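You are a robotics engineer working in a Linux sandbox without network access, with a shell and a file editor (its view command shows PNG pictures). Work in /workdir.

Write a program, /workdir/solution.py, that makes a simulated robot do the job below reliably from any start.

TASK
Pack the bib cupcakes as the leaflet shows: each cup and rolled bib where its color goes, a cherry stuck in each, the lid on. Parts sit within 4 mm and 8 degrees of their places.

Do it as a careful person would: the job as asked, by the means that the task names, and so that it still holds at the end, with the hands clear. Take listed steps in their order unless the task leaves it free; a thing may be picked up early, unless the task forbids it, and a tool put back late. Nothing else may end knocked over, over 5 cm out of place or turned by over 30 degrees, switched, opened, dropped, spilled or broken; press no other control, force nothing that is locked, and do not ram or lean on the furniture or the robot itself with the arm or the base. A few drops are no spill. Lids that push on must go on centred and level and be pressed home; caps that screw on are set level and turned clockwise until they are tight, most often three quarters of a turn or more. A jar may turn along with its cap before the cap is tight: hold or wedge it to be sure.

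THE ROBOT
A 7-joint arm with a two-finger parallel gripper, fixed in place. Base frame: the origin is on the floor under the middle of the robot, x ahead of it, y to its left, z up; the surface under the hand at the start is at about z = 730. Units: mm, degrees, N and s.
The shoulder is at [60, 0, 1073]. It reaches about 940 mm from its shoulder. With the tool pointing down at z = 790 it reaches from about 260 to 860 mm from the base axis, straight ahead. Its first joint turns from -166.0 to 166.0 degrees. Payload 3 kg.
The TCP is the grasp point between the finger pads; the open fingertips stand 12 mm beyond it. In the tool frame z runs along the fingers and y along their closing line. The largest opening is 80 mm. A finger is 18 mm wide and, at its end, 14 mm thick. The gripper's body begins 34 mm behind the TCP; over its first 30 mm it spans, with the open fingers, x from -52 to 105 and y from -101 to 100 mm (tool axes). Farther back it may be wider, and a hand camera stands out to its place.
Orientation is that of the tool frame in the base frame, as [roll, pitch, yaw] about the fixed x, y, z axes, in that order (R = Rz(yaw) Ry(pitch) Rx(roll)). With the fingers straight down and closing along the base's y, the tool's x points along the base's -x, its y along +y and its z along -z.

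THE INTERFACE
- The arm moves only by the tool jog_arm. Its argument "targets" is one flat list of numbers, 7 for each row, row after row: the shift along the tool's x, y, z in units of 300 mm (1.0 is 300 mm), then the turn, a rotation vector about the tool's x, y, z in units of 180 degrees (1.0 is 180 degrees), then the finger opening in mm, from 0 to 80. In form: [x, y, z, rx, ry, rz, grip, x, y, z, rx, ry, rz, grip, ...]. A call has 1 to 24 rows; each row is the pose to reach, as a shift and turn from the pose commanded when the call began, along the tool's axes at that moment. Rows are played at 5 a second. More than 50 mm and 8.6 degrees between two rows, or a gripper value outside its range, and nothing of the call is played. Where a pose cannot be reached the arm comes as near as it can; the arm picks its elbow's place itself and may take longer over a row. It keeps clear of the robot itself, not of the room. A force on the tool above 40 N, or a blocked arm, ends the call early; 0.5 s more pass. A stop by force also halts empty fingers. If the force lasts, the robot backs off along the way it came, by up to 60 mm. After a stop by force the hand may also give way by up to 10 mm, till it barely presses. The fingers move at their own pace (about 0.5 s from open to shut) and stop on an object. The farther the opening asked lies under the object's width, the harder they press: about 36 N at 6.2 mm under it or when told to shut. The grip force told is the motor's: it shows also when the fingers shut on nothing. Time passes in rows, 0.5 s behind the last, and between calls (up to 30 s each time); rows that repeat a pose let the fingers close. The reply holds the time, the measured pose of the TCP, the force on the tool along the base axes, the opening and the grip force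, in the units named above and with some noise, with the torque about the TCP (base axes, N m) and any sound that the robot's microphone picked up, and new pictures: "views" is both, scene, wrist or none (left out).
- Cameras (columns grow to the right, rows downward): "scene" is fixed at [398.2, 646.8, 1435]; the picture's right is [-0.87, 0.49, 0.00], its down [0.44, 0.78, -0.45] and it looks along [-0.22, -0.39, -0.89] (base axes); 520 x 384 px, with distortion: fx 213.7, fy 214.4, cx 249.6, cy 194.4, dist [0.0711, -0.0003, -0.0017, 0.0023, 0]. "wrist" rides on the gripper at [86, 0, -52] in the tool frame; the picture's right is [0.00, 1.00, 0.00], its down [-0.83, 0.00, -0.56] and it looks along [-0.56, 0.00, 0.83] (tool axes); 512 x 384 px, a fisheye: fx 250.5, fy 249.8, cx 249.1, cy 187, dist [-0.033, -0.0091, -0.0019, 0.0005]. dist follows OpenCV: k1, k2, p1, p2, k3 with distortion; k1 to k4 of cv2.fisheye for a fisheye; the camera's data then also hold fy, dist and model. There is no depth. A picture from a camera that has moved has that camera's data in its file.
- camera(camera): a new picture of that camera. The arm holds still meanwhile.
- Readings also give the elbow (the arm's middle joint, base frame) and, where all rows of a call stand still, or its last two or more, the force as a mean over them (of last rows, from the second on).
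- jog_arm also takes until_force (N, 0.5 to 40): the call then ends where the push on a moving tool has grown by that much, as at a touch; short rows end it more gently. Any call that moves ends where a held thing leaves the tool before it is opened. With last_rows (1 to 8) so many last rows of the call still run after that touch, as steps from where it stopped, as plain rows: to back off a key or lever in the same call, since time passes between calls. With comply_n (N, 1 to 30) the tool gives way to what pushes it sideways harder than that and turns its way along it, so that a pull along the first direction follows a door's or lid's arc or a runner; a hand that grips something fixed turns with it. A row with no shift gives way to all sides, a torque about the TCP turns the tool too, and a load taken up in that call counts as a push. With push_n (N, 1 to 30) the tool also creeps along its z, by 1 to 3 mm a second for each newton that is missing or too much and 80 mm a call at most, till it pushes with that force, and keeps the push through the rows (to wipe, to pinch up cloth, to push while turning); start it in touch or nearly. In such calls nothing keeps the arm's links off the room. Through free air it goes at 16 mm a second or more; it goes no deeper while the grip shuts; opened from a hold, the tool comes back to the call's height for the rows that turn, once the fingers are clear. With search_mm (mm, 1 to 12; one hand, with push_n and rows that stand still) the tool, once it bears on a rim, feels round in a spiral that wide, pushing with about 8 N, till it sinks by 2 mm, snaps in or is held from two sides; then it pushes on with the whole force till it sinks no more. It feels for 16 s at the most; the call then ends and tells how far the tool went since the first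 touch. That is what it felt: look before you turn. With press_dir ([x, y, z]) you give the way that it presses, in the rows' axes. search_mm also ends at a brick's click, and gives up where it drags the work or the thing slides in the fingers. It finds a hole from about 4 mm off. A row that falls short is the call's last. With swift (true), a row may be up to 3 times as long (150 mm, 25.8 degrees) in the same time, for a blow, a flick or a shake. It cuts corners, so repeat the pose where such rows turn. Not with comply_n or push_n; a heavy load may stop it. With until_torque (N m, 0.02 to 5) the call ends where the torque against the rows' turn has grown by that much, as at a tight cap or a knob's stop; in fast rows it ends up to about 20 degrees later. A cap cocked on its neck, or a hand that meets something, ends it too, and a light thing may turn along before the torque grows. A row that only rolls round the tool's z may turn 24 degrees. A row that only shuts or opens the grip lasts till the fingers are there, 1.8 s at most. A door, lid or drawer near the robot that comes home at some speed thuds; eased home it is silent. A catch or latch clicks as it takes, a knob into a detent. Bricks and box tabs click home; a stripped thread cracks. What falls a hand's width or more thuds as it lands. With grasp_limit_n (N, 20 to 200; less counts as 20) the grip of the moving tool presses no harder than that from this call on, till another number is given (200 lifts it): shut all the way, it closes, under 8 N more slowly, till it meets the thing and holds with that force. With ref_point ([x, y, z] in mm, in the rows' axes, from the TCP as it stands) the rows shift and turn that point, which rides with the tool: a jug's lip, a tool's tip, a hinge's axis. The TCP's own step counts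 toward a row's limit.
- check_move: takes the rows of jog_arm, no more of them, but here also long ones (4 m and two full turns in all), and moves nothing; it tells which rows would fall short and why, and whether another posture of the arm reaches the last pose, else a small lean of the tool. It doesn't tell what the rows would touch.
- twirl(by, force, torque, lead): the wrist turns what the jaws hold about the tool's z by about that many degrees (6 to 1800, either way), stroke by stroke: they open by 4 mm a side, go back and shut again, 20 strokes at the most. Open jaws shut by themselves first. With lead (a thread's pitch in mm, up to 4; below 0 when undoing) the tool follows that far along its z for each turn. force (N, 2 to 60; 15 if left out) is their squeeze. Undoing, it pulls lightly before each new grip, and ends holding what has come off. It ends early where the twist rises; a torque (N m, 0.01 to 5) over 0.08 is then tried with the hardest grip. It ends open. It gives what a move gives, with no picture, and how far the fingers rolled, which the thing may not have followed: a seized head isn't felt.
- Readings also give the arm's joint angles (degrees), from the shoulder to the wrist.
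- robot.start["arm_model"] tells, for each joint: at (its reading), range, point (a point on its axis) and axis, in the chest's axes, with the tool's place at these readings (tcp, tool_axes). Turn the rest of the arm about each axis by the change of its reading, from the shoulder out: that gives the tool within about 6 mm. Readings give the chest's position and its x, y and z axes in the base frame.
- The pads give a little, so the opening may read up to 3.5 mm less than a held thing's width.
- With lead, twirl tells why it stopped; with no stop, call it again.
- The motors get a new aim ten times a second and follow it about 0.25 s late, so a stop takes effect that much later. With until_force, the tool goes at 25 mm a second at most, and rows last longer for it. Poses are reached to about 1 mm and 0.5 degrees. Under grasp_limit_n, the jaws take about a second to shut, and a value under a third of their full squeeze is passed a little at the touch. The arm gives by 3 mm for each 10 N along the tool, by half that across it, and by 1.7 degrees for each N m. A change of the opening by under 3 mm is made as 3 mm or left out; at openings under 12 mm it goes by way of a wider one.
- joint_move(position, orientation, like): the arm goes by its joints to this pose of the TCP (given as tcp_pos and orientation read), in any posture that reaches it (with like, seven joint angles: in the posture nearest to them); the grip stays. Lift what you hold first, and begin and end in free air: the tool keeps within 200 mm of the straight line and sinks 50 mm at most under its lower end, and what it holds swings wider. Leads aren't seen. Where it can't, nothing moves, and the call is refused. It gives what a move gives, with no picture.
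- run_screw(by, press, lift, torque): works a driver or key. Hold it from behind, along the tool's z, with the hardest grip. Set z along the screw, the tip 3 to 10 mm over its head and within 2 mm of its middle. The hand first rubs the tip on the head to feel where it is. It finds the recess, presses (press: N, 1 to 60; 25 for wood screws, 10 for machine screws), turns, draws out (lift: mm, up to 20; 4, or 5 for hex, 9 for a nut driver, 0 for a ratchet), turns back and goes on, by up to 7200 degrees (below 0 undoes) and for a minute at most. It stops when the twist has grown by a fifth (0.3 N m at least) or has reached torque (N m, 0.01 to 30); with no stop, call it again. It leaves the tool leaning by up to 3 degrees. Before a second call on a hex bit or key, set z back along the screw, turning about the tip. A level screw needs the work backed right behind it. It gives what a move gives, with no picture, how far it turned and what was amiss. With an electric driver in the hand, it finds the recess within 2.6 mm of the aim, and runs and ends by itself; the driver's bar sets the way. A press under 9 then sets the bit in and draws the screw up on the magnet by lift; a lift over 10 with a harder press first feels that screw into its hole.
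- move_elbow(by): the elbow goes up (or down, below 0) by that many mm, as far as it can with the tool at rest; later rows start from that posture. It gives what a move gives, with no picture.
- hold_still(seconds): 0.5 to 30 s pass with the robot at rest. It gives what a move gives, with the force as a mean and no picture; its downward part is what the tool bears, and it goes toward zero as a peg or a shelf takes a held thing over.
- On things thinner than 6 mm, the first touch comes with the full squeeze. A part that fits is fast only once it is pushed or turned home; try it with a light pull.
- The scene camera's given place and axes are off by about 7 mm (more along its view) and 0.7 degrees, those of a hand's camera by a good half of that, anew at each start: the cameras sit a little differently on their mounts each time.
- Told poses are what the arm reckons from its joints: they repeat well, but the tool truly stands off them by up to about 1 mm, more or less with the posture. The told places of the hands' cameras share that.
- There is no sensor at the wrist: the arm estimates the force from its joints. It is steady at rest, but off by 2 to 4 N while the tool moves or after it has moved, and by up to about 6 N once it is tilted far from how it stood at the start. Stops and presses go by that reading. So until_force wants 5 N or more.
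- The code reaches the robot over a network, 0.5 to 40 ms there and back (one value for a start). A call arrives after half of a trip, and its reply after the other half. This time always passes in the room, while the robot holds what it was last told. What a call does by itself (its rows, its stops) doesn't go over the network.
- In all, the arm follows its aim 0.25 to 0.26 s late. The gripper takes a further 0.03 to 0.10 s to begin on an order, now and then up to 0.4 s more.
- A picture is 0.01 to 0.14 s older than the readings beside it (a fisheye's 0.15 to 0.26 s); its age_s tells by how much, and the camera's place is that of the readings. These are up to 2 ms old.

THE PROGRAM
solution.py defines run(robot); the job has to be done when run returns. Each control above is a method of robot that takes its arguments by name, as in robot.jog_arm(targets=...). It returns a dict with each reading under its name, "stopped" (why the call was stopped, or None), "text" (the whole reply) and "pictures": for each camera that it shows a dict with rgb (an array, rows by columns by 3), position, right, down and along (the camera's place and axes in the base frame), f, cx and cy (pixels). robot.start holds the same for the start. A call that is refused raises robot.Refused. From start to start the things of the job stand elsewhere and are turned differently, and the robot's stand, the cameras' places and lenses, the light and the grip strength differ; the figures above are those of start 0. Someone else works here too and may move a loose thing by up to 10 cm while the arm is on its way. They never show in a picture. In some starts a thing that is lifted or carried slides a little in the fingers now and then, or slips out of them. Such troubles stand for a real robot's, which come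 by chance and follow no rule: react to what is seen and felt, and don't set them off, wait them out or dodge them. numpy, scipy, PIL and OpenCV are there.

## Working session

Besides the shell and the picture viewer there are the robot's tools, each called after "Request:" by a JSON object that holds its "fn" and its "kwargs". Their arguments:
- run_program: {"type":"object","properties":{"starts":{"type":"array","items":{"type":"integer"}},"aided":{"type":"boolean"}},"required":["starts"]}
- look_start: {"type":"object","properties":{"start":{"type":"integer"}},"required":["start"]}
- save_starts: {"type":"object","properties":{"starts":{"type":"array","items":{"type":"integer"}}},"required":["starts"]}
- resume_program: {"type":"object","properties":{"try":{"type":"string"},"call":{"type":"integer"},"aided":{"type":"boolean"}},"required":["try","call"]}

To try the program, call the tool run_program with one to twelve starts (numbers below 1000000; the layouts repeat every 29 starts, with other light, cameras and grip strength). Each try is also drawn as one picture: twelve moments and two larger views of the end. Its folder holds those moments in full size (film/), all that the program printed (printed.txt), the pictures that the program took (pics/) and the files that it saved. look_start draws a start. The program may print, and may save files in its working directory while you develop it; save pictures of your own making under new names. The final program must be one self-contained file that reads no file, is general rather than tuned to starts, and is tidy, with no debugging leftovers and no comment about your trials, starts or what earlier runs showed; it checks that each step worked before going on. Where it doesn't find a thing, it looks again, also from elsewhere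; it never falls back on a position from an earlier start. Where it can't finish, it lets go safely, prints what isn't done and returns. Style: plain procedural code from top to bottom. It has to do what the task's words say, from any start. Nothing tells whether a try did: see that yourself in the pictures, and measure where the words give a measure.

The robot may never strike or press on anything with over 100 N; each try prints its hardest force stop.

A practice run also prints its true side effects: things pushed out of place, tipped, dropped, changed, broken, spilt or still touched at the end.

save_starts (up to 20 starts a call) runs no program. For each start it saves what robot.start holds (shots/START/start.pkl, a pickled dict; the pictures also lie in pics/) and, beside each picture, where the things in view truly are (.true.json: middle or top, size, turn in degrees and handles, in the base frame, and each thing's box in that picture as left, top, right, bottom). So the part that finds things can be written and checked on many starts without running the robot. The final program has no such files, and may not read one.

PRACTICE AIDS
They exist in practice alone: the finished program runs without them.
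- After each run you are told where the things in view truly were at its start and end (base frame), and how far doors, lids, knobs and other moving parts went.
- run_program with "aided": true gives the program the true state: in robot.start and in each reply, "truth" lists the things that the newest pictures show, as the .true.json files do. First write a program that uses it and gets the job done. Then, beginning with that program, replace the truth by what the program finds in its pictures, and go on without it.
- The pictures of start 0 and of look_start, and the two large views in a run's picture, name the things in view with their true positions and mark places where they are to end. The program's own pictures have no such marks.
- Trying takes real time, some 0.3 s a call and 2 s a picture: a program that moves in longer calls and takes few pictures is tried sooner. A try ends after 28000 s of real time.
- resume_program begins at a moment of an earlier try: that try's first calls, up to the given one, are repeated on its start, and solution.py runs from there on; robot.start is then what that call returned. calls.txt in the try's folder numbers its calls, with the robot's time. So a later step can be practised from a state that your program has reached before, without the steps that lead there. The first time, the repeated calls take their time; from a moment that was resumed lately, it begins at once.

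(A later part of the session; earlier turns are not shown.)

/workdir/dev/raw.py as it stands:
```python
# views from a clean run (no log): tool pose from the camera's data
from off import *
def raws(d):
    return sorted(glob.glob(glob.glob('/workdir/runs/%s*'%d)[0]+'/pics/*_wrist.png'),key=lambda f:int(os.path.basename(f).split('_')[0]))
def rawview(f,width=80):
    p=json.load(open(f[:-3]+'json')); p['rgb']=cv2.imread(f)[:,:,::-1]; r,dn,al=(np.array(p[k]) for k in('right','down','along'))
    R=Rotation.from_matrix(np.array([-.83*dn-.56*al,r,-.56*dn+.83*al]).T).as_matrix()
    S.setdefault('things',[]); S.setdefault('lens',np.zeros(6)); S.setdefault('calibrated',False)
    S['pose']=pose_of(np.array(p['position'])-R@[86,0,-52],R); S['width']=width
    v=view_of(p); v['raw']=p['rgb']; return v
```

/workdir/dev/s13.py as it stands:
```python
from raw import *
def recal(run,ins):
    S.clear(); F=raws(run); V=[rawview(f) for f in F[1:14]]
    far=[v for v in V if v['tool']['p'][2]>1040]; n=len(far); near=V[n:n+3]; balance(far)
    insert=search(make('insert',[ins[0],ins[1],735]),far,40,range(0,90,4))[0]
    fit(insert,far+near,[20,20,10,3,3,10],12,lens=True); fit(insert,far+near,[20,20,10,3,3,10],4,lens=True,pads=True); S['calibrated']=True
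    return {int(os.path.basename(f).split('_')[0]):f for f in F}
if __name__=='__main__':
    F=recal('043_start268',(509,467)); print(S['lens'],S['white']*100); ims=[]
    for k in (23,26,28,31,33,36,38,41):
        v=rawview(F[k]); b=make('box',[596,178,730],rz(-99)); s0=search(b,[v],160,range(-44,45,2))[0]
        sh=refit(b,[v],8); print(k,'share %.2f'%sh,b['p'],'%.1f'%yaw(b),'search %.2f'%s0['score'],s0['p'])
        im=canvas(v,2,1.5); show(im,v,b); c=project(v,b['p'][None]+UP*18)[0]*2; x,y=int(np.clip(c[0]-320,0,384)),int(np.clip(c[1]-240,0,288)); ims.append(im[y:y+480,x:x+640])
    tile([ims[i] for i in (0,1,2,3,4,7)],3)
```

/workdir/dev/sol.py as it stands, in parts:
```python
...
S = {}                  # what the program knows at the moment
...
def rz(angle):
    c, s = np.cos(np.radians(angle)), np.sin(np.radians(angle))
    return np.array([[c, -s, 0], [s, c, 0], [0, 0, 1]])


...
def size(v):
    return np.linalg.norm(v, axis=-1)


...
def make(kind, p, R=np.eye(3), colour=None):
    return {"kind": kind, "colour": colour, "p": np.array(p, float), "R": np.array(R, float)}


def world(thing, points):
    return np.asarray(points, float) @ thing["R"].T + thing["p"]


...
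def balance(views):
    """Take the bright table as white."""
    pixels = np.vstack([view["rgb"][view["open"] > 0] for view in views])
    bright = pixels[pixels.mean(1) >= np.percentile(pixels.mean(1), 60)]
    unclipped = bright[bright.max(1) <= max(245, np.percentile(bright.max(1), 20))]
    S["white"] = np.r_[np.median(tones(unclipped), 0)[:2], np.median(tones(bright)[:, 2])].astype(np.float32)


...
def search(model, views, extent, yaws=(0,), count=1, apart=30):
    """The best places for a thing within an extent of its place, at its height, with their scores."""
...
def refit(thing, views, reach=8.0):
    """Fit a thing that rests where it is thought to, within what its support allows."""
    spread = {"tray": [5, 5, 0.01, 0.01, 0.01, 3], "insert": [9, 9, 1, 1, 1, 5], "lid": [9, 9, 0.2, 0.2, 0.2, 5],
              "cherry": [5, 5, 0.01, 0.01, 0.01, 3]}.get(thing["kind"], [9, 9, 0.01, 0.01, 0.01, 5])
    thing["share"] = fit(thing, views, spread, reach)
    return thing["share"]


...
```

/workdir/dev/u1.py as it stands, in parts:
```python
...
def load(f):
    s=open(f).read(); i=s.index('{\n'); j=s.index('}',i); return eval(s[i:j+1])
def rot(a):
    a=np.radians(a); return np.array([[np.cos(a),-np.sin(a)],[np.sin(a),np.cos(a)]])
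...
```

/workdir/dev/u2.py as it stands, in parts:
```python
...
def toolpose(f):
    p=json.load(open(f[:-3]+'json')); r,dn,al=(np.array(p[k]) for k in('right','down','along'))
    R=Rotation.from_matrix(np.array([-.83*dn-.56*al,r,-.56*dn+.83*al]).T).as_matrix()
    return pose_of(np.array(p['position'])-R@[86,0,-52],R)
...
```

```bash
cd /workdir; ls shots/0 shots/0/pics; head -c 900 shots/0/pics/*scene*.true.json; echo; cat dev/hook.py dev/mk.sh; ls runs | sed 's/_.*//' | sort | uniq -c | tr '\n' ' '
```

```text
shots/0:
pics
start.pkl

shots/0/pics:
000_scene.json
000_scene.png
000_scene.true.json
000_wrist.json
000_wrist.png
000_wrist.true.json
{"time_s": 0.0, "things": [{"name": "cupcake box", "centre": [387.0, 505.0, 748.0], "size": [169.0, 169.0, 36.0], "yaw": 91.0, "tilt": 0, "foot_top_z": [730.0, 766.0], "box": [196, 222, 272, 302]}, {"name": "card insert", "centre": [129.0, 689.0, 759.0], "size": [154.0, 154.0, 48.0], "yaw": -44.0, "tilt": 0, "foot_top_z": [735.0, 783.0], "box": [308, 237, 369, 306]}, {"name": "clear lid", "centre": [262.0, 828.0, 783.0], "size": [169.0, 169.0, 96.0], "yaw": -44.0, "tilt": 0, "foot_top_z": [735.0, 831.0], "box": [297, 301, 390, 393]}, {"name": "baking cup", "centre": [472.0, 306.0, 754.0], "size": [56.0, 56.0, 38.0], "yaw": -45.0, "tilt": 0, "foot_top_z": [735.0, 773.0], "box": [172, 208, 191, 226]}, {"name": "rolled bib", "centre": [663.0, 380.0, 763.0], "size": [48.0, 47.0, 56.0], "yaw": -45.0, "tilt": 0, "foot_top_z": [735.0, 791.0], "box": [116, 260, 140, 279]}, {"name": "felt cherry 


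# ---------------- dev: recording and tracing
import pickle, time, copy, traceback
np.set_printoptions(suppress=True, precision=1, linewidth=170)
KIND={'cupcake box':'box','card insert':'insert','clear lid':'lid','baking cup':'cup','rolled bib':'bib','felt cherry pick':'cherry','bib tray':'tray'}
class Rec:
    def __init__(s, robot):
        s.r = robot; s.start = robot.start; s.Refused = robot.Refused; s.log = []; s.n = 0; s.pic = 0; s.stack = []; s.shares = []
        s.truth = robot.start.get('truth', []); s.add('start', {}, robot.start); s.out = open('trace.txt', 'w')
    def add(s, call, kw, rep):
        e = {k: v for k, v in rep.items() if k not in ('pictures', 'text')}
        e['n'] = s.n; e['call'] = call; e['tag'] = '/'.join(s.stack); e['kw'] = {k: v for k, v in kw.items() if k != 'targets'}
        e['row'] = kw.get('targets', [])[-7:]
        e['text'] = [l for l in rep['text'].split('\n') if l.split(':')[0] not in rep]
        e['pictures'] = {c: {k: v for k, v in p.items() if k != 'rgb'} for c, p in (rep.get('pictures') or {}).items()}
        if e['pictures'] and 'truth' in rep: s.truth = rep['truth']
        if e['pictures'] and s.n: s.pic += 1
        if s.n: e['S'] = copy.deepcopy({k: v for k, v in S.items() if k not in ('robot', 'arm')})
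        s.log.append(e)
        if s.n and rep.get('stopped'): say('STOP', rep['stopped'][:70], np.array(rep['tcp_pos']), 'F', np.array(rep['wrist_force']), 'w', rep['gripper_width'])
        if call == 'joint_move': say('elbow', np.array(rep['joint angles']).round(), 't', rep['time_s'], 'moved', np.array(rep['tcp_pos']) - S['pose'][:3])
        for k in rep:
            if 'sound' in k: say('SOUND', rep[k])
    def __getattr__(s, call):
        def f(**kw):
            drop = call == 'jog_arm' and inject(s, kw)
            rep = getattr(s.r, call)(**kw); s.n += 1
            if drop: rep = dict(rep, stopped='test drop')
            pass; s.add(call, kw, rep); return rep
        return f
DROP = {}
PLANNED = {}
def inject(s, kw):
    ld = S.get('load')
    if ld is None or ld['kind'] not in DROP or s.stack not in (['take'], ['bring']): return False
    key = (ld['kind'], ld['colour'], len(open_tasks()))
    if key not in PLANNED:
        rng = np.random.default_rng(int(abs(S['box']['p'][0] * 1000)) + len(open_tasks()))
        PLANNED[key] = None if rng.random() > DROP[ld['kind']] else rng.uniform(-0.3, 0.95)
    f = PLANNED[key]; T = np.array(kw['targets']).reshape(-1, 7)
    if f is None or np.linalg.norm(T[-1, :3]) * 300 < 55 or (s.stack == ['take'] and f >= 0): return False
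    k = len(T) - 2 if f < 0 else min(int(f * len(T)), len(T) - 2)
    T = np.vstack([T, T[-1:], T[-1:]])[:k + 3]; T[k + 1:, 6] = min(80, S['width'] + 16); kw['targets'] = T.ravel().tolist()
    PLANNED[key] = None; say('DROP', name(ld), '%.2f' % f)
    return True
def say(*a):
    R = S['robot']; print('c%d p%d %s:' % (R.n, R.pic, '/'.join(R.stack[-2:])), *a, file=R.out, flush=True)
def versus(t):
    mid = world(t, UP * {'box':18,'insert':24,'lid':48,'cup':19,'bib':28,'tray':9,'cherry':-12.7}.get(t['kind'], 0))
    T = [x for x in S['robot'].truth if KIND.get(x['name']) == t['kind']]
    if not T: return 'at %s lean %.0f' % (t['p'], lean(t))
    x = min(T, key=lambda x: size(mid - x['centre'])); out = 'err %s' % (mid - x['centre'])
    if t['kind'] in ('box', 'insert', 'lid', 'tray'): out += ' yaw %.1f' % wrap(yaw(t) - x['yaw'], 90)
    if t['kind'] == 'cherry' and x['tilt'] > 45: out += ' dir %.0f' % wrap(bearing(-t['R'][:, 2]) - x['yaw'] - 90)
    return out + ' lean %.1f/%d' % (lean(t), x['tilt'])
def trace(fname):
    f = globals()[fname]
    def g(*a, **k):
        R = S['robot']; R.stack.append(fname); t0 = time.process_time()
        try: r = f(*a, **k)
        except Trouble as e:
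            if not getattr(e, 'said', 0): say('TROUBLE', e); e.said = 1
            raise
        finally: R.stack.pop()
        if fname == 'take': say('took', name(S['load']), 'pose', S['pose'].round(), 'w', S['width'], 'j', S['joints'].round())
        if fname == 'lower': say('seated' if r else 'JAM', 'pose', S['pose'], 'dz %.1f' % (S['pose'][2] - a[0][2]), 'j', S['joints'].round())
        if fname in ('examine', 'find_flat'): t = a[0] if fname == 'examine' else r; say(fname, name(t), t['p'], versus(t), {k: round(float(t[k]), 2) for k in ('score', 'share', 'mark') if k in t})
        if fname == "spots_near": say("spots", a[1], [(t["p"].round().tolist(), round(float(t["score"]), 2)) for t in r])
        if fname == 'lifts_tray': say('lifts', r)
        if fname == "slide_tray": say("slid", a[0], S["tray"]["p"])
        if fname == 'sweep': say('swept to', r['p'])
        if fname == 'measure_load': say('load', S['load']['p'], S['load']['R'][:, 2].round(2).tolist(), 'w', S['width'], versus(outside(tool_at(S['pose']), S['load'])), R.shares[0], max(R.shares), len(R.shares)); R.shares = []
        if fname == 'measure_stick': say('stick', versus(a[0]))
        if fname == 'calibrate': say('lens', S['lens'].round(2).tolist(), [(t['kind'], round(float(t.get('score', 0)), 2)) for t in S['things']])
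        if fname == 'plan_grip' and (r is None or time.process_time() - t0 > 3): say('plan', r, '%.1fs' % (time.process_time() - t0))
        if fname == 'read_tray': say('tray', [(name(t) + '*' * int(lying(t)), round(float(t.get('share', t.get('score', 0))), 2)) for t in S['things'] if t['kind'] in ROUND and 'score' in t and not t.get('packed')])
        return r
    globals()[fname] = g
for _n in '''survey calibrate find_front find_box inspect read_tray take check_near plan_grip bring measure_load let_go confirm measure_stick lay_out
  slide_tray last_look lifts_tray find_near spots_near lower examine find_flat find_fallen sweep put_back recover withdraw'''.split():
    if _n in globals(): trace(_n)
_fit = fit
def fit(t, *a, **k):
    q = _fit(t, *a, **k)
    if not {'read_tray', 'measure_load', 'examine', 'measure_stick'} & set(S['robot'].stack): say('fit', name(t), '%.2f' % q, versus(t))
    if 'measure_load' in S['robot'].stack: S['robot'].shares.append(round(float(q), 2))
    return q
_run = run
RESUME = None
if RESUME:
    import base64, zlib
    _begin = begin
    def begin(robot):
        old, arm_model = pickle.loads(zlib.decompress(base64.b64decode(RESUME)))
        robot.start = dict(arm_model, **robot.start); start = robot.start
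        robot.start = dict(start, **arm_model); _begin(robot); S.update(old)
        for kind in ('box', 'tray', 'insert', 'lid', 'leaflet'): S[kind] = next((t for t in S['things'] if t['kind'] == kind), S[kind])
        if 'orientation' in start: note(start)
def run(robot):
    R = Rec(robot); S['robot'] = R
    try: _run(R)
    except Exception: say(traceback.format_exc()); raise
    finally: pickle.dump(R.log, open('log.pkl', 'wb'))
#!/bin/bash
# mk.sh [clean | resume RUN CALL]: build solution.py from src (with the dev hook unless "clean")
cd /workdir; if [ "$1" = clean ]; then cat src/*.py > solution.py; else cat src/*.py dev/hook.py > solution.py; fi
if [ "$1" = resume ]; then python - "$2" "$3" <<'P'
import sys,pickle,base64,zlib
L=pickle.load(open('/workdir/runs/%s/log.pkl'%sys.argv[1],'rb')); old=L[int(sys.argv[2])]['S']
start={k:L[0][k] for k in ('arm_model','chest position','orientation','joint angles','tcp_pos','gripper_width','grasp_force')}
s=open('solution.py').read().replace('RESUME = None','RESUME = %r'%base64.b64encode(zlib.compress(pickle.dumps((old,start)))).decode()); open('solution.py','w').write(s)
P
fi
python -m pyflakes solution.py 2>/dev/null | head; python -c "import ast;ast.parse(open('/workdir/solution.py').read())"; wc -l solution.py
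      1 002       1 004       1 005       1 006       1 007       1 008       1 009      12 010       1 011      12 012       1 013       1 014       1 015       1 016       1 017       2 018       1 019       2 020       1 021       2 022       3 023       3 024       3 025       4 026       1 027       1 028       6 029       1 030       1 031       6 032       6 033      12 034       1 035      12 036      12 037       1 038       6 039       6 040       4 041      12 042      12 043      12 044      12 045 
```

```bash
cd /workdir; sed -n 1,215p src/d_find.py
```

```text
# ---------------------------------------------------------------- reading the pictures

def fan(angles, step):
    """Directions all round that stand off from straight down by these angles."""
    return np.array([way(heading) * np.sin(angle) - UP * np.cos(angle) for angle in np.radians(angles)
                     for heading in np.linspace(0, 360, int(360 * np.sin(angle) / step) + 1, endpoint=False)])


def heart_marks(box, view):
    """For each wall that the picture shows well, by its quarter turns from the front: how clear a heart is on it."""
    marks, eye = {}, lens_of(view)[0]
    for quarter in range(4):
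        wall = dict(box, R=box["R"] @ rz(90 * quarter))
        strip = world(wall, grid(range(-70, 71, 2), [-84.5], [8, 11, 14]))
        middle = world(wall, [0, -84.5, 11])
        if size(np.diff(project(view, np.array([middle - UP * 11, middle + UP * 11])), axis=0))[0] > 9 \
                and local(wall, eye)[1] < -110 and in_sight(view, strip, box).mean() > 0.95:
            warm = sample(shade(view, "warm"), project(view, strip)).reshape(-1, 3).mean(1)
            marks[quarter] = np.convolve(warm[30:41], np.ones(4) / 4, "valid").max() - np.median(warm)
    return marks


def legs_mark(insert, views):
    """Above 0 if the insert's folded legs, and so its tab, run along its x axis; below 0 if across."""
    total = weights = 1e-9
    for view, quarter in itertools.product(views, range(4)):
        side = dict(insert, R=insert["R"] @ rz(90 * quarter))
        points = world(side, grid(range(-50, 51, 5), [-77.2], [8]))
        seen = in_sight(view, points, insert) & (local(side, lens_of(view)[0])[1] < -77)
        high = size(project(view, points + UP * 10) - project(view, points))
        weight = seen * np.maximum(high - 1.2, 0)
        total += (-1) ** quarter * weight @ (2 * sample(shade(view, "yellow"), project(view, points)) - 1)
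        weights += weight.sum()
    return total / weights


def showing(thing, views):
    """The share of a cup, bib or cherry that shows its colour where it is thought to be; None if it is out of sight."""
    spread = grid([-1, 0, 1], [-1, 0, 1], [0])
    points = world(thing, {"cup": spread * 12 + UP * 36, "bib": spread * 10 + UP * 48, "cherry": spread * 3}[thing["kind"]])
    values = np.concatenate([sample(shade(view, thing["colour"]), project(view, points))[in_sight(view, points, thing)]
                             for view in views])
    return values.mean() if len(values) > 4 else None


def aim_stick(cherry, views, directions):
    """Turn a cherry so that its stick points in that one of the directions where the pictures show it best."""
    marks, run = 0, np.r_[12:34, 36:42]
    for view in views:
        points = cherry["p"] + run[:, None, None] * directions
        side = 4.5 * unit(np.cross(directions, lens_of(view)[0] - cherry["p"]))
        on, left, right = (sample(shade(view, "wood"), project(view, points + s * side)) for s in (0, 1, -1))
        contrast = (on - (left + right) / 2) * sample(view["open"], project(view, points))
        marks += np.where(run < STICK, 1 / 22, -1 / 12) @ contrast
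    cherry["R"] = align(-UP, directions[marks.argmax()])
    return marks.max() / len(views)


def floor_at(p):
    """Height of the surface that a loose thing at this place rests on."""
    return TRAY_FLOOR if (abs(local(S["tray"], p)[:2]) < [130, 185]).all() else TABLE


def refit(thing, views, reach=8.0):
    """Fit a thing that rests where it is thought to, within what its support allows."""
    spread = {"tray": [5, 5, 0.01, 0.01, 0.01, 3], "insert": [9, 9, 1, 1, 1, 5], "lid": [9, 9, 0.2, 0.2, 0.2, 5],
              "cherry": [5, 5, 0.01, 0.01, 0.01, 3]}.get(thing["kind"], [9, 9, 0.01, 0.01, 0.01, 5])
    thing["share"] = fit(thing, views, spread, reach)
    return thing["share"]


def posed(thing, middle, heading, angle):
    """A copy of a round thing with its middle at a place and its axis leaning by an angle towards a heading."""
    R = rz(heading) @ turn([0, angle, 0])
    return dict(thing, R=R, p=middle - R[:, 2] * MIDDLE[thing["kind"]])


def rested(thing):
    """A copy of a round thing, raised or lowered until it touches the tray or the table."""
    angle = np.radians(lean(thing))
    height = max(r * np.sin(angle) - z * np.cos(angle) for r, z in PROFILES[thing["kind"]])
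    return dict(thing, p=np.r_[thing["p"][:2], floor_at(middle_of(thing)) + height])


def find_loose(kind, colour, count, views, middle, extent):
    """The cups or bibs of a colour that the pictures show standing or lying outside the box."""
    found = []
    for thing in search(make(kind, np.r_[middle[:2], TRAY_FLOOR], colour=colour), views, extent, count=count + 3, apart=40):
        if thing["score"] > 0.4 and min(abs(local(S[key], thing["p"])[:2]).max() for key in ("box", "lid")) > 100:
            upright = [rested(dict(thing, p=thing["p"] + shift)) for shift in (0, *(9 * way(a) for a in (0, 120, 240)))]
            best = max(upright, key=lambda each: refit(each, views, 12))
            if best["share"] < 0.7 and len(found) < count:
                lying = [rested(posed(thing, middle_of(thing), heading, 81)) for heading in range(0, 360, 30)]
                best = max([best] + lying, key=lambda each: refit(each, views, 12) - 0.12 * (lean(each) > 45))
            if best["share"] > 0.35 and all(size(middle_of(best) - middle_of(other)) > 35 for other in found):
                found.append(best)
    return sorted(found, key=lambda thing: -thing["score"] - thing["share"])[:count]


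def blocks():
    """Where the balls of the cherries are when they stand straight in their blocks."""
    return world(S["tray"], [[x, y, 39.5] for x, y in HOLDERS])


def find_cherries(count, views, middle, extent):
    """The cherries that stand in their blocks or lie about, from pictures that were taken from different places."""
    found, views = [], [dict(view, open=view["open"].copy()) for view in views]
    for view in views:
        cover(view, world(S["box"], grid([-80, 80], [-80, 80], [BOX_TOP, 80])), 0)
    for place in blocks():
        cherry = search(make("cherry", place, colour="red"), views, 5)[0]
        shares = [showing(cherry, [view]) for view in views]
        if cherry["score"] > 0.5 and all(share is None or share > 0.5 for share in shares):
            found.append(cherry)
    for cherry in found:
        for view in views:
            cover(view, world(cherry, corners("cherry")[:24] * 0.8), 1)
    lying = search(make("cherry", np.r_[middle[:2], TRAY_FLOOR + BALL - 2], colour="red"), views, extent, count=12, apart=14)
    for cherry in lying:
        if cherry["score"] > 0.4 and all(distance(S[key], cherry["p"]) > 12 for key in ("box", "lid", "leaflet")):
            cherry["p"][2] = floor_at(cherry["p"]) + BALL
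            if refit(cherry, views, 5) > 0.15:
                aim_stick(cherry, views, fan([78], 4))
                found.append(cherry)
    return found[:count]


# ---------------------------------------------------------------- looking round

def overlook(p, height, ahead=0.27, turns=(0, 35, -35, 70)):
    """Poses from which the camera sees a place well, the best first."""
    poses = [aimed(p, bearing(p) + angle, tilt) for angle in turns for tilt in (0, -10, 10, -20, 20, 30)]
    return [shifted(pose, axes(pose) @ [ahead * height, 0, -height]) for pose in poses]


def hides(pose, p):
    """Whether something stands between a place and the camera, with the tool at a pose."""
    points, eye = p + grid([-4, 4], [-4, 4], [0]), world(tool_at(pose), CAMERA)
    return any(hidden(thing, points, eye, 0.0).any() for thing in S["things"]
               if thing["kind"] not in ("lid", "leaflet") and distance(thing, p) > 0)


def visit(poses):
    """A picture from the first of these poses that the arm gets to, as a list: empty if it gets to none."""
    if not travel(poses):
        return []
    square_up()
    view = look()
    if S["load"] is not None and S["load"]["kind"] != "lid":
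        cover(view, shell(outside(view["tool"], S["load"])))
    return [view]


def keep(thing):
    """Enter the only thing of its kind."""
    S["things"] = [other for other in S["things"] if other["kind"] != thing["kind"]] + [thing]
    S[thing["kind"]] = thing


def forget(thing):
    S["things"] = [other for other in S["things"] if other is not thing]


def glance(angle):
    return visit([aimed(way(angle) * 450 + UP * 1060, angle)])


def find_large(kind, views):
    """The best match for the tray, insert, lid or leaflet round the box."""
    box = S["box"]["p"]
    if kind == "leaflet":
        model = make(kind, box + way(bearing(box)) * 220, turn([58, 0, 0]))
        return search(model, views, 220, bearing(box) - 90 + np.arange(-45, 46, 3))[0]
    if kind == "tray":
        return search(make(kind, box), views, 500, range(0, 360, 4))[0]
    return search(make(kind, box + UP * 5), views, 560, range(0, 90, 4))[0]


def survey():
    """Look over the table from high up until the box and what stands round it are found."""
    start = bearing(S["pose"])
    angles, views, boxes, wanted = [], [], [], [start]
    while wanted and len(angles) < 10:
        angles.append(wanted[0])
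        views += glance(wanted[0])
        balance(views)
        boxes += search(make("box", way(wanted[0]) * 650 + UP * TABLE), views[-1:], 520, range(0, 90, 5))
        box = max(boxes, key=lambda thing: thing["score"])
        wanted = [bearing(box["p"]) + angle for angle in (0, -27, 27) if box["score"] > 0.7]
        wanted += [start + angle for angle in (45, -45) if box["score"] < 0.85]
        wanted = [angle for angle in wanted if min(abs(angle - np.array(angles))) > 10]
    keep(search(make("box", box["p"]), views, 60, range(0, 90, 2))[0])
    for kind, least in ("tray", 1.0), ("insert", 0.5), ("lid", 0.45), ("leaflet", 0.85):
        thing = find_large(kind, views)
        for angle in -50, 50:
            if thing["score"] < least:
                views += glance(bearing(box["p"]) + angle)
                thing = find_large(kind, views)
        if thing["score"] < 0.85 * least and kind != "leaflet":
            raise Trouble("the %s was not found" % kind)
        keep(thing)
    outline = np.vstack([shell(S[kind]) for kind in ("box", "tray", "insert", "lid")] + [S["leaflet"]["p"], UP])
    S["area"] = cv2.convexHull(outline[:, :2].astype(np.float32))
    return views


def calibrate(far):
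    """Measure how the hand's camera sits on its mount, from pictures of the insert from all round."""
    insert, near = S["insert"], []
    for angle, tilt in (-90, -25), (0, 0), (90, 0):
        heading = bearing(insert["p"]) + angle
        near += visit([aimed(insert["p"] + UP * up + way(heading) * tilt / 2.5, heading + more, tilt)
                       for more in (0, -20, 20) for up in (115, 140, 165)])
    fit(insert, far + near, [20, 20, 10, 3, 3, 10], 12, lens=True)
```

```bash
cd /workdir; sed -n 215,300p src/d_find.py; cd dev; cat > u3.py <<'E'
import pickle,numpy as np
np.set_printoptions(precision=2,suppress=True,linewidth=160)
T=pickle.load(open('u2.pkl','rb'))
ks=sorted({r['k'] for r in T})
for nm in ('cup','bib','ch'):
    A=np.array([[r[nm] for r in T if r['k']==k] for k in ks])
    m=np.nanmean(A,1); w=np.nanvar(A,1,ddof=1).mean(0)
    print(nm,'within sd',np.sqrt(w-1/12-0.04),'common sd',np.sqrt(m.var(0)-w/4-1/12),'mean',m.mean(0))
    if nm=='bib': print([(k,x.round(1).tolist()) for k,x in zip(ks,m) if np.linalg.norm(x)>1.2])
E
python3 u3.py
```

```text
    fit(insert, far + near, [20, 20, 10, 3, 3, 10], 12, lens=True)
    fit(insert, far + near, [20, 20, 10, 3, 3, 10], 4, lens=True, pads=True)
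    if len(near) < 2 or min(fit(dict(insert), [view], [0.01] * 6, 1.2) for view in near) < 0.7:
        S["lens"] = np.zeros(6)
        raise Trouble("the pictures of the insert do not agree")
    S["calibrated"] = True
    if legs_mark(insert, far + near) < 0:
        insert["R"] = insert["R"] @ rz(90)
    for kind, turns in ("box", range(-6, 7)), ("tray", range(-6, 7)), ("lid", range(-6, 7)), ("leaflet", range(-6, 7, 2)):
        keep(search(S[kind], far, 25, turns)[0])
    refit(S["lid"], far + near, 6)


def move_box(box):
    """Enter the box's new place; what is packed goes with it."""
    for thing in S["things"]:
        if thing.get("packed"):
            thing.update(outside(box, inside(S["box"], thing)))
    S["box"].update(box)


def track_box(views, reach=6.0, least=0.4):
    """Measure the box again where it was. Returns whether it is there."""
    box = dict(S["box"])
    found = bool(views) and refit(box, views, reach) > least
    if found:
        move_box(box)
    return found


def follow_up(thing, views):
    """Measure a thing again that may have shifted a little. Returns whether the pictures show it well enough."""
    again = dict(thing)
    found = bool(views) and fit(again, views, [2, 2, 0.01, 0.01, 0.01, 1], 3.5) > 0.6
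    if found:
        thing.update(again)
    return found


def find_box():
    """Look for the box round its last place, from more and more sides."""
    old, views = dict(S["box"]), []
    for aside, least in (0, 0.6), (170, 0.55), (-170, 0.45):
        views += visit(overlook(old["p"] + way(bearing(old["p"]) + 90) * aside, 280))
        move_box(search(old, views, 160, range(-44, 45, 2))[0] if views else old)
        if S["box"]["score"] > 0.6 and track_box(views, 8, least):
            return
    move_box(old)
    raise Trouble("the box was not found")


def find_front():
    """Look at the walls of the box until the heart shows, and turn the box's frame to that wall."""
    box, plain = S["box"], []
    for quarter in sorted(range(4), key=lambda q: abs(wrap(yaw(box) + 90 * q + 60 - bearing(box["p"])))):
        heading = yaw(box) + 90 * quarter + 90
        views = visit([aimed(box["p"] + UP * 120 - way(heading) * back, heading, tilt)
                       for back, tilt in ((70, 0), (70, -12), (55, -12), (55, -25), (30, -25))])
        if views and not track_box(views, 10):
            find_box()
            raise Trouble("the box has moved")
        mark = heart_marks(box, views[0]).get(quarter) if views else None
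        if mark is not None and mark > 0.12:
            break
        if mark is not None and mark < 0.05:
            plain.append(quarter)
    else:
        if len(plain) != 3:
            raise Trouble("the heart on the box was not found")
        quarter = 6 - sum(plain)
    box["R"] = box["R"] @ rz(90 * quarter)
    S["front"] = True


def find_flat(kind):
    """Look for the insert or the lid round its last place, where it may lie askew on something."""
    old, views = S[kind], []
    place = np.r_[old["p"][:2], TABLE]
    for aside in 0, 150, -150:
        views += visit(overlook(place + way(bearing(place) + 90) * aside, 270))
        if len(views) > 1:
            starts = [search(make(kind, place + UP * z), views, 220, range(0, 90, 3))[0] for z in (5, 22, 40)]
            thing, level = dict(max(starts, key=lambda start: start["score"])), starts[0]
            for reach in 14, 6:
                thing["share"] = fit(thing, views, [10, 10, 10, 8, 8, 5], reach)
            if refit(level, views) > thing["share"] - 0.1:
cup within sd [0.52 0.62] common sd [0.41 0.39] mean [0.01 0.26]
bib within sd [0.76 0.81] common sd [0.42 0.59] mean [-0.43  0.05]
[(258, [-0.2, -1.5]), (260, [-1.0, -1.5]), (262, [0.2, -1.2]), (268, [-1.2, 0.2]), (270, [-1.2, 0.0]), (273, [-1.2, 1.2]), (281, [-2.2, 1.0]), (283, [-1.2, 0.8]), (294, [-1.5, 0.2]), (295, [-0.5, -1.5]), (296, [-1.2, 1.0]), (297, [-1.5, 1.0]), (299, [0.0, -1.2]), (300, [-0.7, 1.0]), (301, [-0.5, 2.0]), (302, [0.0, 1.5])]
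ch within sd [0.86 1.06] common sd [0.44 0.52] mean [-0.39 -0.07]
```

```bash
cd /workdir/dev; cat > u4.py <<'E'
from s13 import *
from u2 import toolpose
from u1 import load,rot
from multiprocessing import Pool
T=pickle.load(open('u2.pkl','rb'))
BOX={}
for run,f in (('042','meas.py'),('043','m43.py'),('044','m44.py'),('045','m45.py')): BOX.update({k:(run,v[0]) for k,v in load(f).items()})
def one(k):
    run,B=BOX[k]; run='%s_start%d'%(run,k)
    S.clear(); F=raws(run); V=[rawview(f) for f in F[1:16]]; far=[v for v in V if v['tool']['p'][2]>1040]; balance(far)
    ins=search(make('insert',[B[0],B[1],735]),far,560,range(0,90,4))[0]['p']; F=recal(run,ins)
    rows=[r for r in T if r['k']==k and r['pb']]; num=lambda f:int(os.path.basename(f).split('_')[0]); out=[]
    for r in rows:
        n=num(r['pb'][-1][0]); res=[]
        end=num(r['pch'][0][0]) if r['pch'] else n+20
        for m,f in F.items():
            if not n<m<end: continue
            p=toolpose(f)
            if size(p[:2]-B[:2])>12 or abs(p[2]-885)>8: continue
            v=rawview(f); S['things']=[]
            b=make('box',[B[0],B[1],730],rz(B[2])); s=refit(b,[v],6)
            slot=world(b,[40.5*r['s'][0],40.5*r['s'][1],7]); bib=make('bib',slot,colour='green'); bib['packed']=1
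            q=refit(bib,[v],4); res.append((m-n,s,q,(bib['p']-slot)[:2],(b['p'][:2]-B[:2]),p))
        out.append(dict(r,res=res,lens=S['lens']))
    return out
if __name__=='__main__':
    with Pool(2) as p: R=sum(p.map(one,list(BOX)),[])
    pickle.dump(R,open('u4.pkl','wb'))
E
time python3 u4.py; cat > u5.py <<'E'
import pickle,numpy as np
from u1 import rot
np.set_printoptions(precision=2,suppress=True,linewidth=160)
R=[r for r in pickle.load(open('u4.pkl','rb')) if r['res'] and r['res'][0][0]==1]
print(len(R))
M=np.array([r['res'][0][3] for r in R]); Tb=np.array([r['bib'] for r in R]); Tc=np.array([r['ch'] for r in R])
print('meas',M.mean(0),M.std(0),'truth',Tb.mean(0),Tb.std(0),'diff',(M-Tb).mean(0),(M-Tb).std(0),'diff cherry',np.nanstd(M-Tc,0))
D=np.array([(r['res'][0][3]-r['bib'])@rot(r['res'][0][5][3]) for r in R]); print('diff in view frame',D.mean(0),D.std(0))
print('box err',np.mean([r['res'][0][4] for r in R],0),np.std([r['res'][0][4] for r in R],0))
print('repeat',np.mean([np.std([x[3] for x in r['res']],0,ddof=1) for r in R if len(r['res'])>2],0))
for r in sorted(R,key=lambda r:-np.nan_to_num(max(np.linalg.norm(r['ch']),np.linalg.norm(r['bib']))))[:14]: print(r['k'],'cup',r['cup'],'bib',r['bib'],'ch',r['ch'],'meas',r['res'][0][3],'%.2f'%r['res'][0][2])
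print(np.sort(np.linalg.norm(M,axis=1))[::-1][:30])
E
python3 u5.py
```

```text
0
meas nan nan truth nan nan diff nan nan diff cherry nan
diff in view frame nan nan
box err nan nan
repeat nan
real	1m11.515s
user	2m19.391s
sys	0m1.918s
/workdir/dev/u5.py:7: RuntimeWarning: Mean of empty slice.
  print('meas',M.mean(0),M.std(0),'truth',Tb.mean(0),Tb.std(0),'diff',(M-Tb).mean(0),(M-Tb).std(0),'diff cherry',np.nanstd(M-Tc,0))
numpy/_core/_methods.py:144: RuntimeWarning: invalid value encountered in scalar divide
  ret = ret.dtype.type(ret / rcount)
numpy/_core/_methods.py:222: RuntimeWarning: Degrees of freedom <= 0 for slice
  ret = _var(a, axis=axis, dtype=dtype, out=out, ddof=ddof,
numpy/_core/_methods.py:180: RuntimeWarning: invalid value encountered in divide
  arrmean = um.true_divide(arrmean, div, out=arrmean,
numpy/_core/_methods.py:214: RuntimeWarning: invalid value encountered in scalar divide
  ret = ret.dtype.type(ret / rcount)
numpy/lib/_nanfunctions_impl.py:2015: RuntimeWarning: Degrees of freedom <= 0 for slice.
  var = nanvar(a, axis=axis, dtype=dtype, out=out, ddof=ddof,
/workdir/dev/u5.py:8: RuntimeWarning: Mean of empty slice.
  D=np.array([(r['res'][0][3]-r['bib'])@rot(r['res'][0][5][3]) for r in R]); print('diff in view frame',D.mean(0),D.std(0))
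numpy/_core/fromnumeric.py:3860: RuntimeWarning: Mean of empty slice.
  return _methods._mean(a, axis=axis, dtype=dtype,
Traceback (most recent call last):
  File "/workdir/dev/u5.py", line 12, in <module>
    print(np.sort(np.linalg.norm(M,axis=1))[::-1][:30])
                  ~~~~~~~~~~~~~~^^^^^^^^^^
numpy.exceptions.AxisError: axis 1 is out of bounds for array of dimension 1
```

```bash
cd /workdir/dev; python3 - <<'E'
from u2 import *
for f in raws('045_start301')[24:48]:
    p=toolpose(f); print(os.path.basename(f)[:3],(p-[625,107,0,0,0,0]).round(1))
E
```

```text
104 [ -81.1 -265.2  864.8  -17.4    0.3    0.2]
107 [ -80.9 -266.2  864.6   82.6    0.3    0. ]
110 [ -54.2 -291.8  834.2   46.9   -0.1    9.7]
118 [ 47.1  35.2 812.   49.2   0.1   9.7]
126 [  1.    1.9 884.8  49.4   0.2   0. ]
128 [ -48.3 -287.4  961.8  -17.5    0.3   -0.3]
131 [-133.5 -422.9  834.4  -15.4    0.2    9.5]
139 [ 34.6 -42.4 813.  -40.7   0.    9.6]
147 [  1.8   2.6 884.6 -20.4   0.1  -0.5]
150 [ -47.7 -288.6  960.8  -17.6    0.4    0.2]
152 [-124.3 -305.8  842.7  -15.3    0.3    0.1]
160 [-49.8  27.2 827.7 -10.9   0.6   0.2]
168 [  0.9   1.1 884.9 -10.4   0.2  -0. ]
170 [ -47.7 -288.3  960.8  -17.5   -0.    -0.1]
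173 [  66.5 -396.   841.8  -14.1    0.2    0. ]
181 [-22.7 -48.9 825.9 -10.7  -0.   -0.4]
188 [  1.1   1.6 884.8 -10.8   0.2   0.1]
190 [ -46.1 -287.8  961.3  -16.9    0.2   -0.1]
193 [  45.8 -291.1  841.2  -15.2    0.2   -0. ]
200 [ 23.8  53.7 824.8 -10.3   0.2   0.1]
208 [  0.5   2.2 885.3 -10.7   0.3   0. ]
210 [ -45.9 -288.6  960.8  -17.2    0.2   -0.2]
212 [ -29.8 -221.7  841.4  -15.9    0.2   -0.1]
220 [ 52.7 -23.1 826.7 -11.    0.1  -0. ]
```

```bash
cd /workdir/dev; sed -i "s/ and r\['res'\]\[0\]\[0\]==1\]/]/" u5.py; python3 u5.py 2>&1 | head -40
```

```text
192
meas [0.1  0.21] [0.81 0.88] truth [-0.43  0.05] [0.98 1.11] diff [0.53 0.16] [0.65 0.75] diff cherry [0.82 0.93]
diff in view frame [ 0.59 -0.07] [0.65 0.72]
box err [-0.06 -0.1 ] [0.59 0.63]
repeat [0.11 0.11]
273 cup [-1.    1.72] bib [0.   2.72] ch [-1.    3.72] meas [0.68 2.05] 0.88
301 cup [-0.89  1.48] bib [-1.89  2.48] ch [-2.89  2.48] meas [-1.47  1.14] 0.98
301 cup [-0.11  1.52] bib [-1.11  2.52] ch [-1.11  3.52] meas [-0.69  0.9 ] 0.94
297 cup [-0.33  1.66] bib [-0.33  2.66] ch [-0.33  3.66] meas [-0.7   0.83] 1.00
294 cup [-0.4   1.64] bib [-2.4   2.64] ch [-2.4   2.64] meas [-2.45  2.03] 0.98
260 cup [ 0.28 -2.  ] bib [-1.72 -2.  ] ch [-1.72 -3.  ] meas [-0.97 -1.18] 1.00
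301 cup [0.52 2.11] bib [1.52 3.11] ch [0.52 3.11] meas [1.8  1.24] 1.00
268 cup [-1.34  1.33] bib [-2.34  1.33] ch [-2.34  2.33] meas [-0.77  0.83] 0.81
296 cup [-0.24  2.  ] bib [-1.24  3.  ] ch [-1.24  2.  ] meas [-0.69  0.94] 1.00
281 cup [-1.93  1.22] bib [-2.93  1.22] ch [-2.93  0.22] meas [-1.88  0.75] 1.00
281 cup [-2.07  0.78] bib [-3.07  0.78] ch [-2.07  0.78] meas [-0.86  1.39] 1.00
262 cup [-0.02 -2.15] bib [-0.02 -3.15] ch [-0.02 -2.15] meas [ 0.45 -2.09] 1.00
275 cup [-0.97 -1.  ] bib [-0.97 -2.  ] ch [-0.97 -3.  ] meas [-0.49 -2.17] 1.00
303 cup [ 1.42 -0.77] bib [ 0.42 -1.77] ch [ 1.42 -2.77] meas [ 1.   -1.61] 1.00
[3.24 3.18 2.31 2.22 2.19 2.17 2.16 2.14 2.14 2.03 2.02 2.01 1.97 1.96 1.96 1.9  1.89 1.88 1.86 1.86 1.84 1.82 1.81 1.78 1.74 1.74 1.74 1.74 1.7  1.7 ]
```

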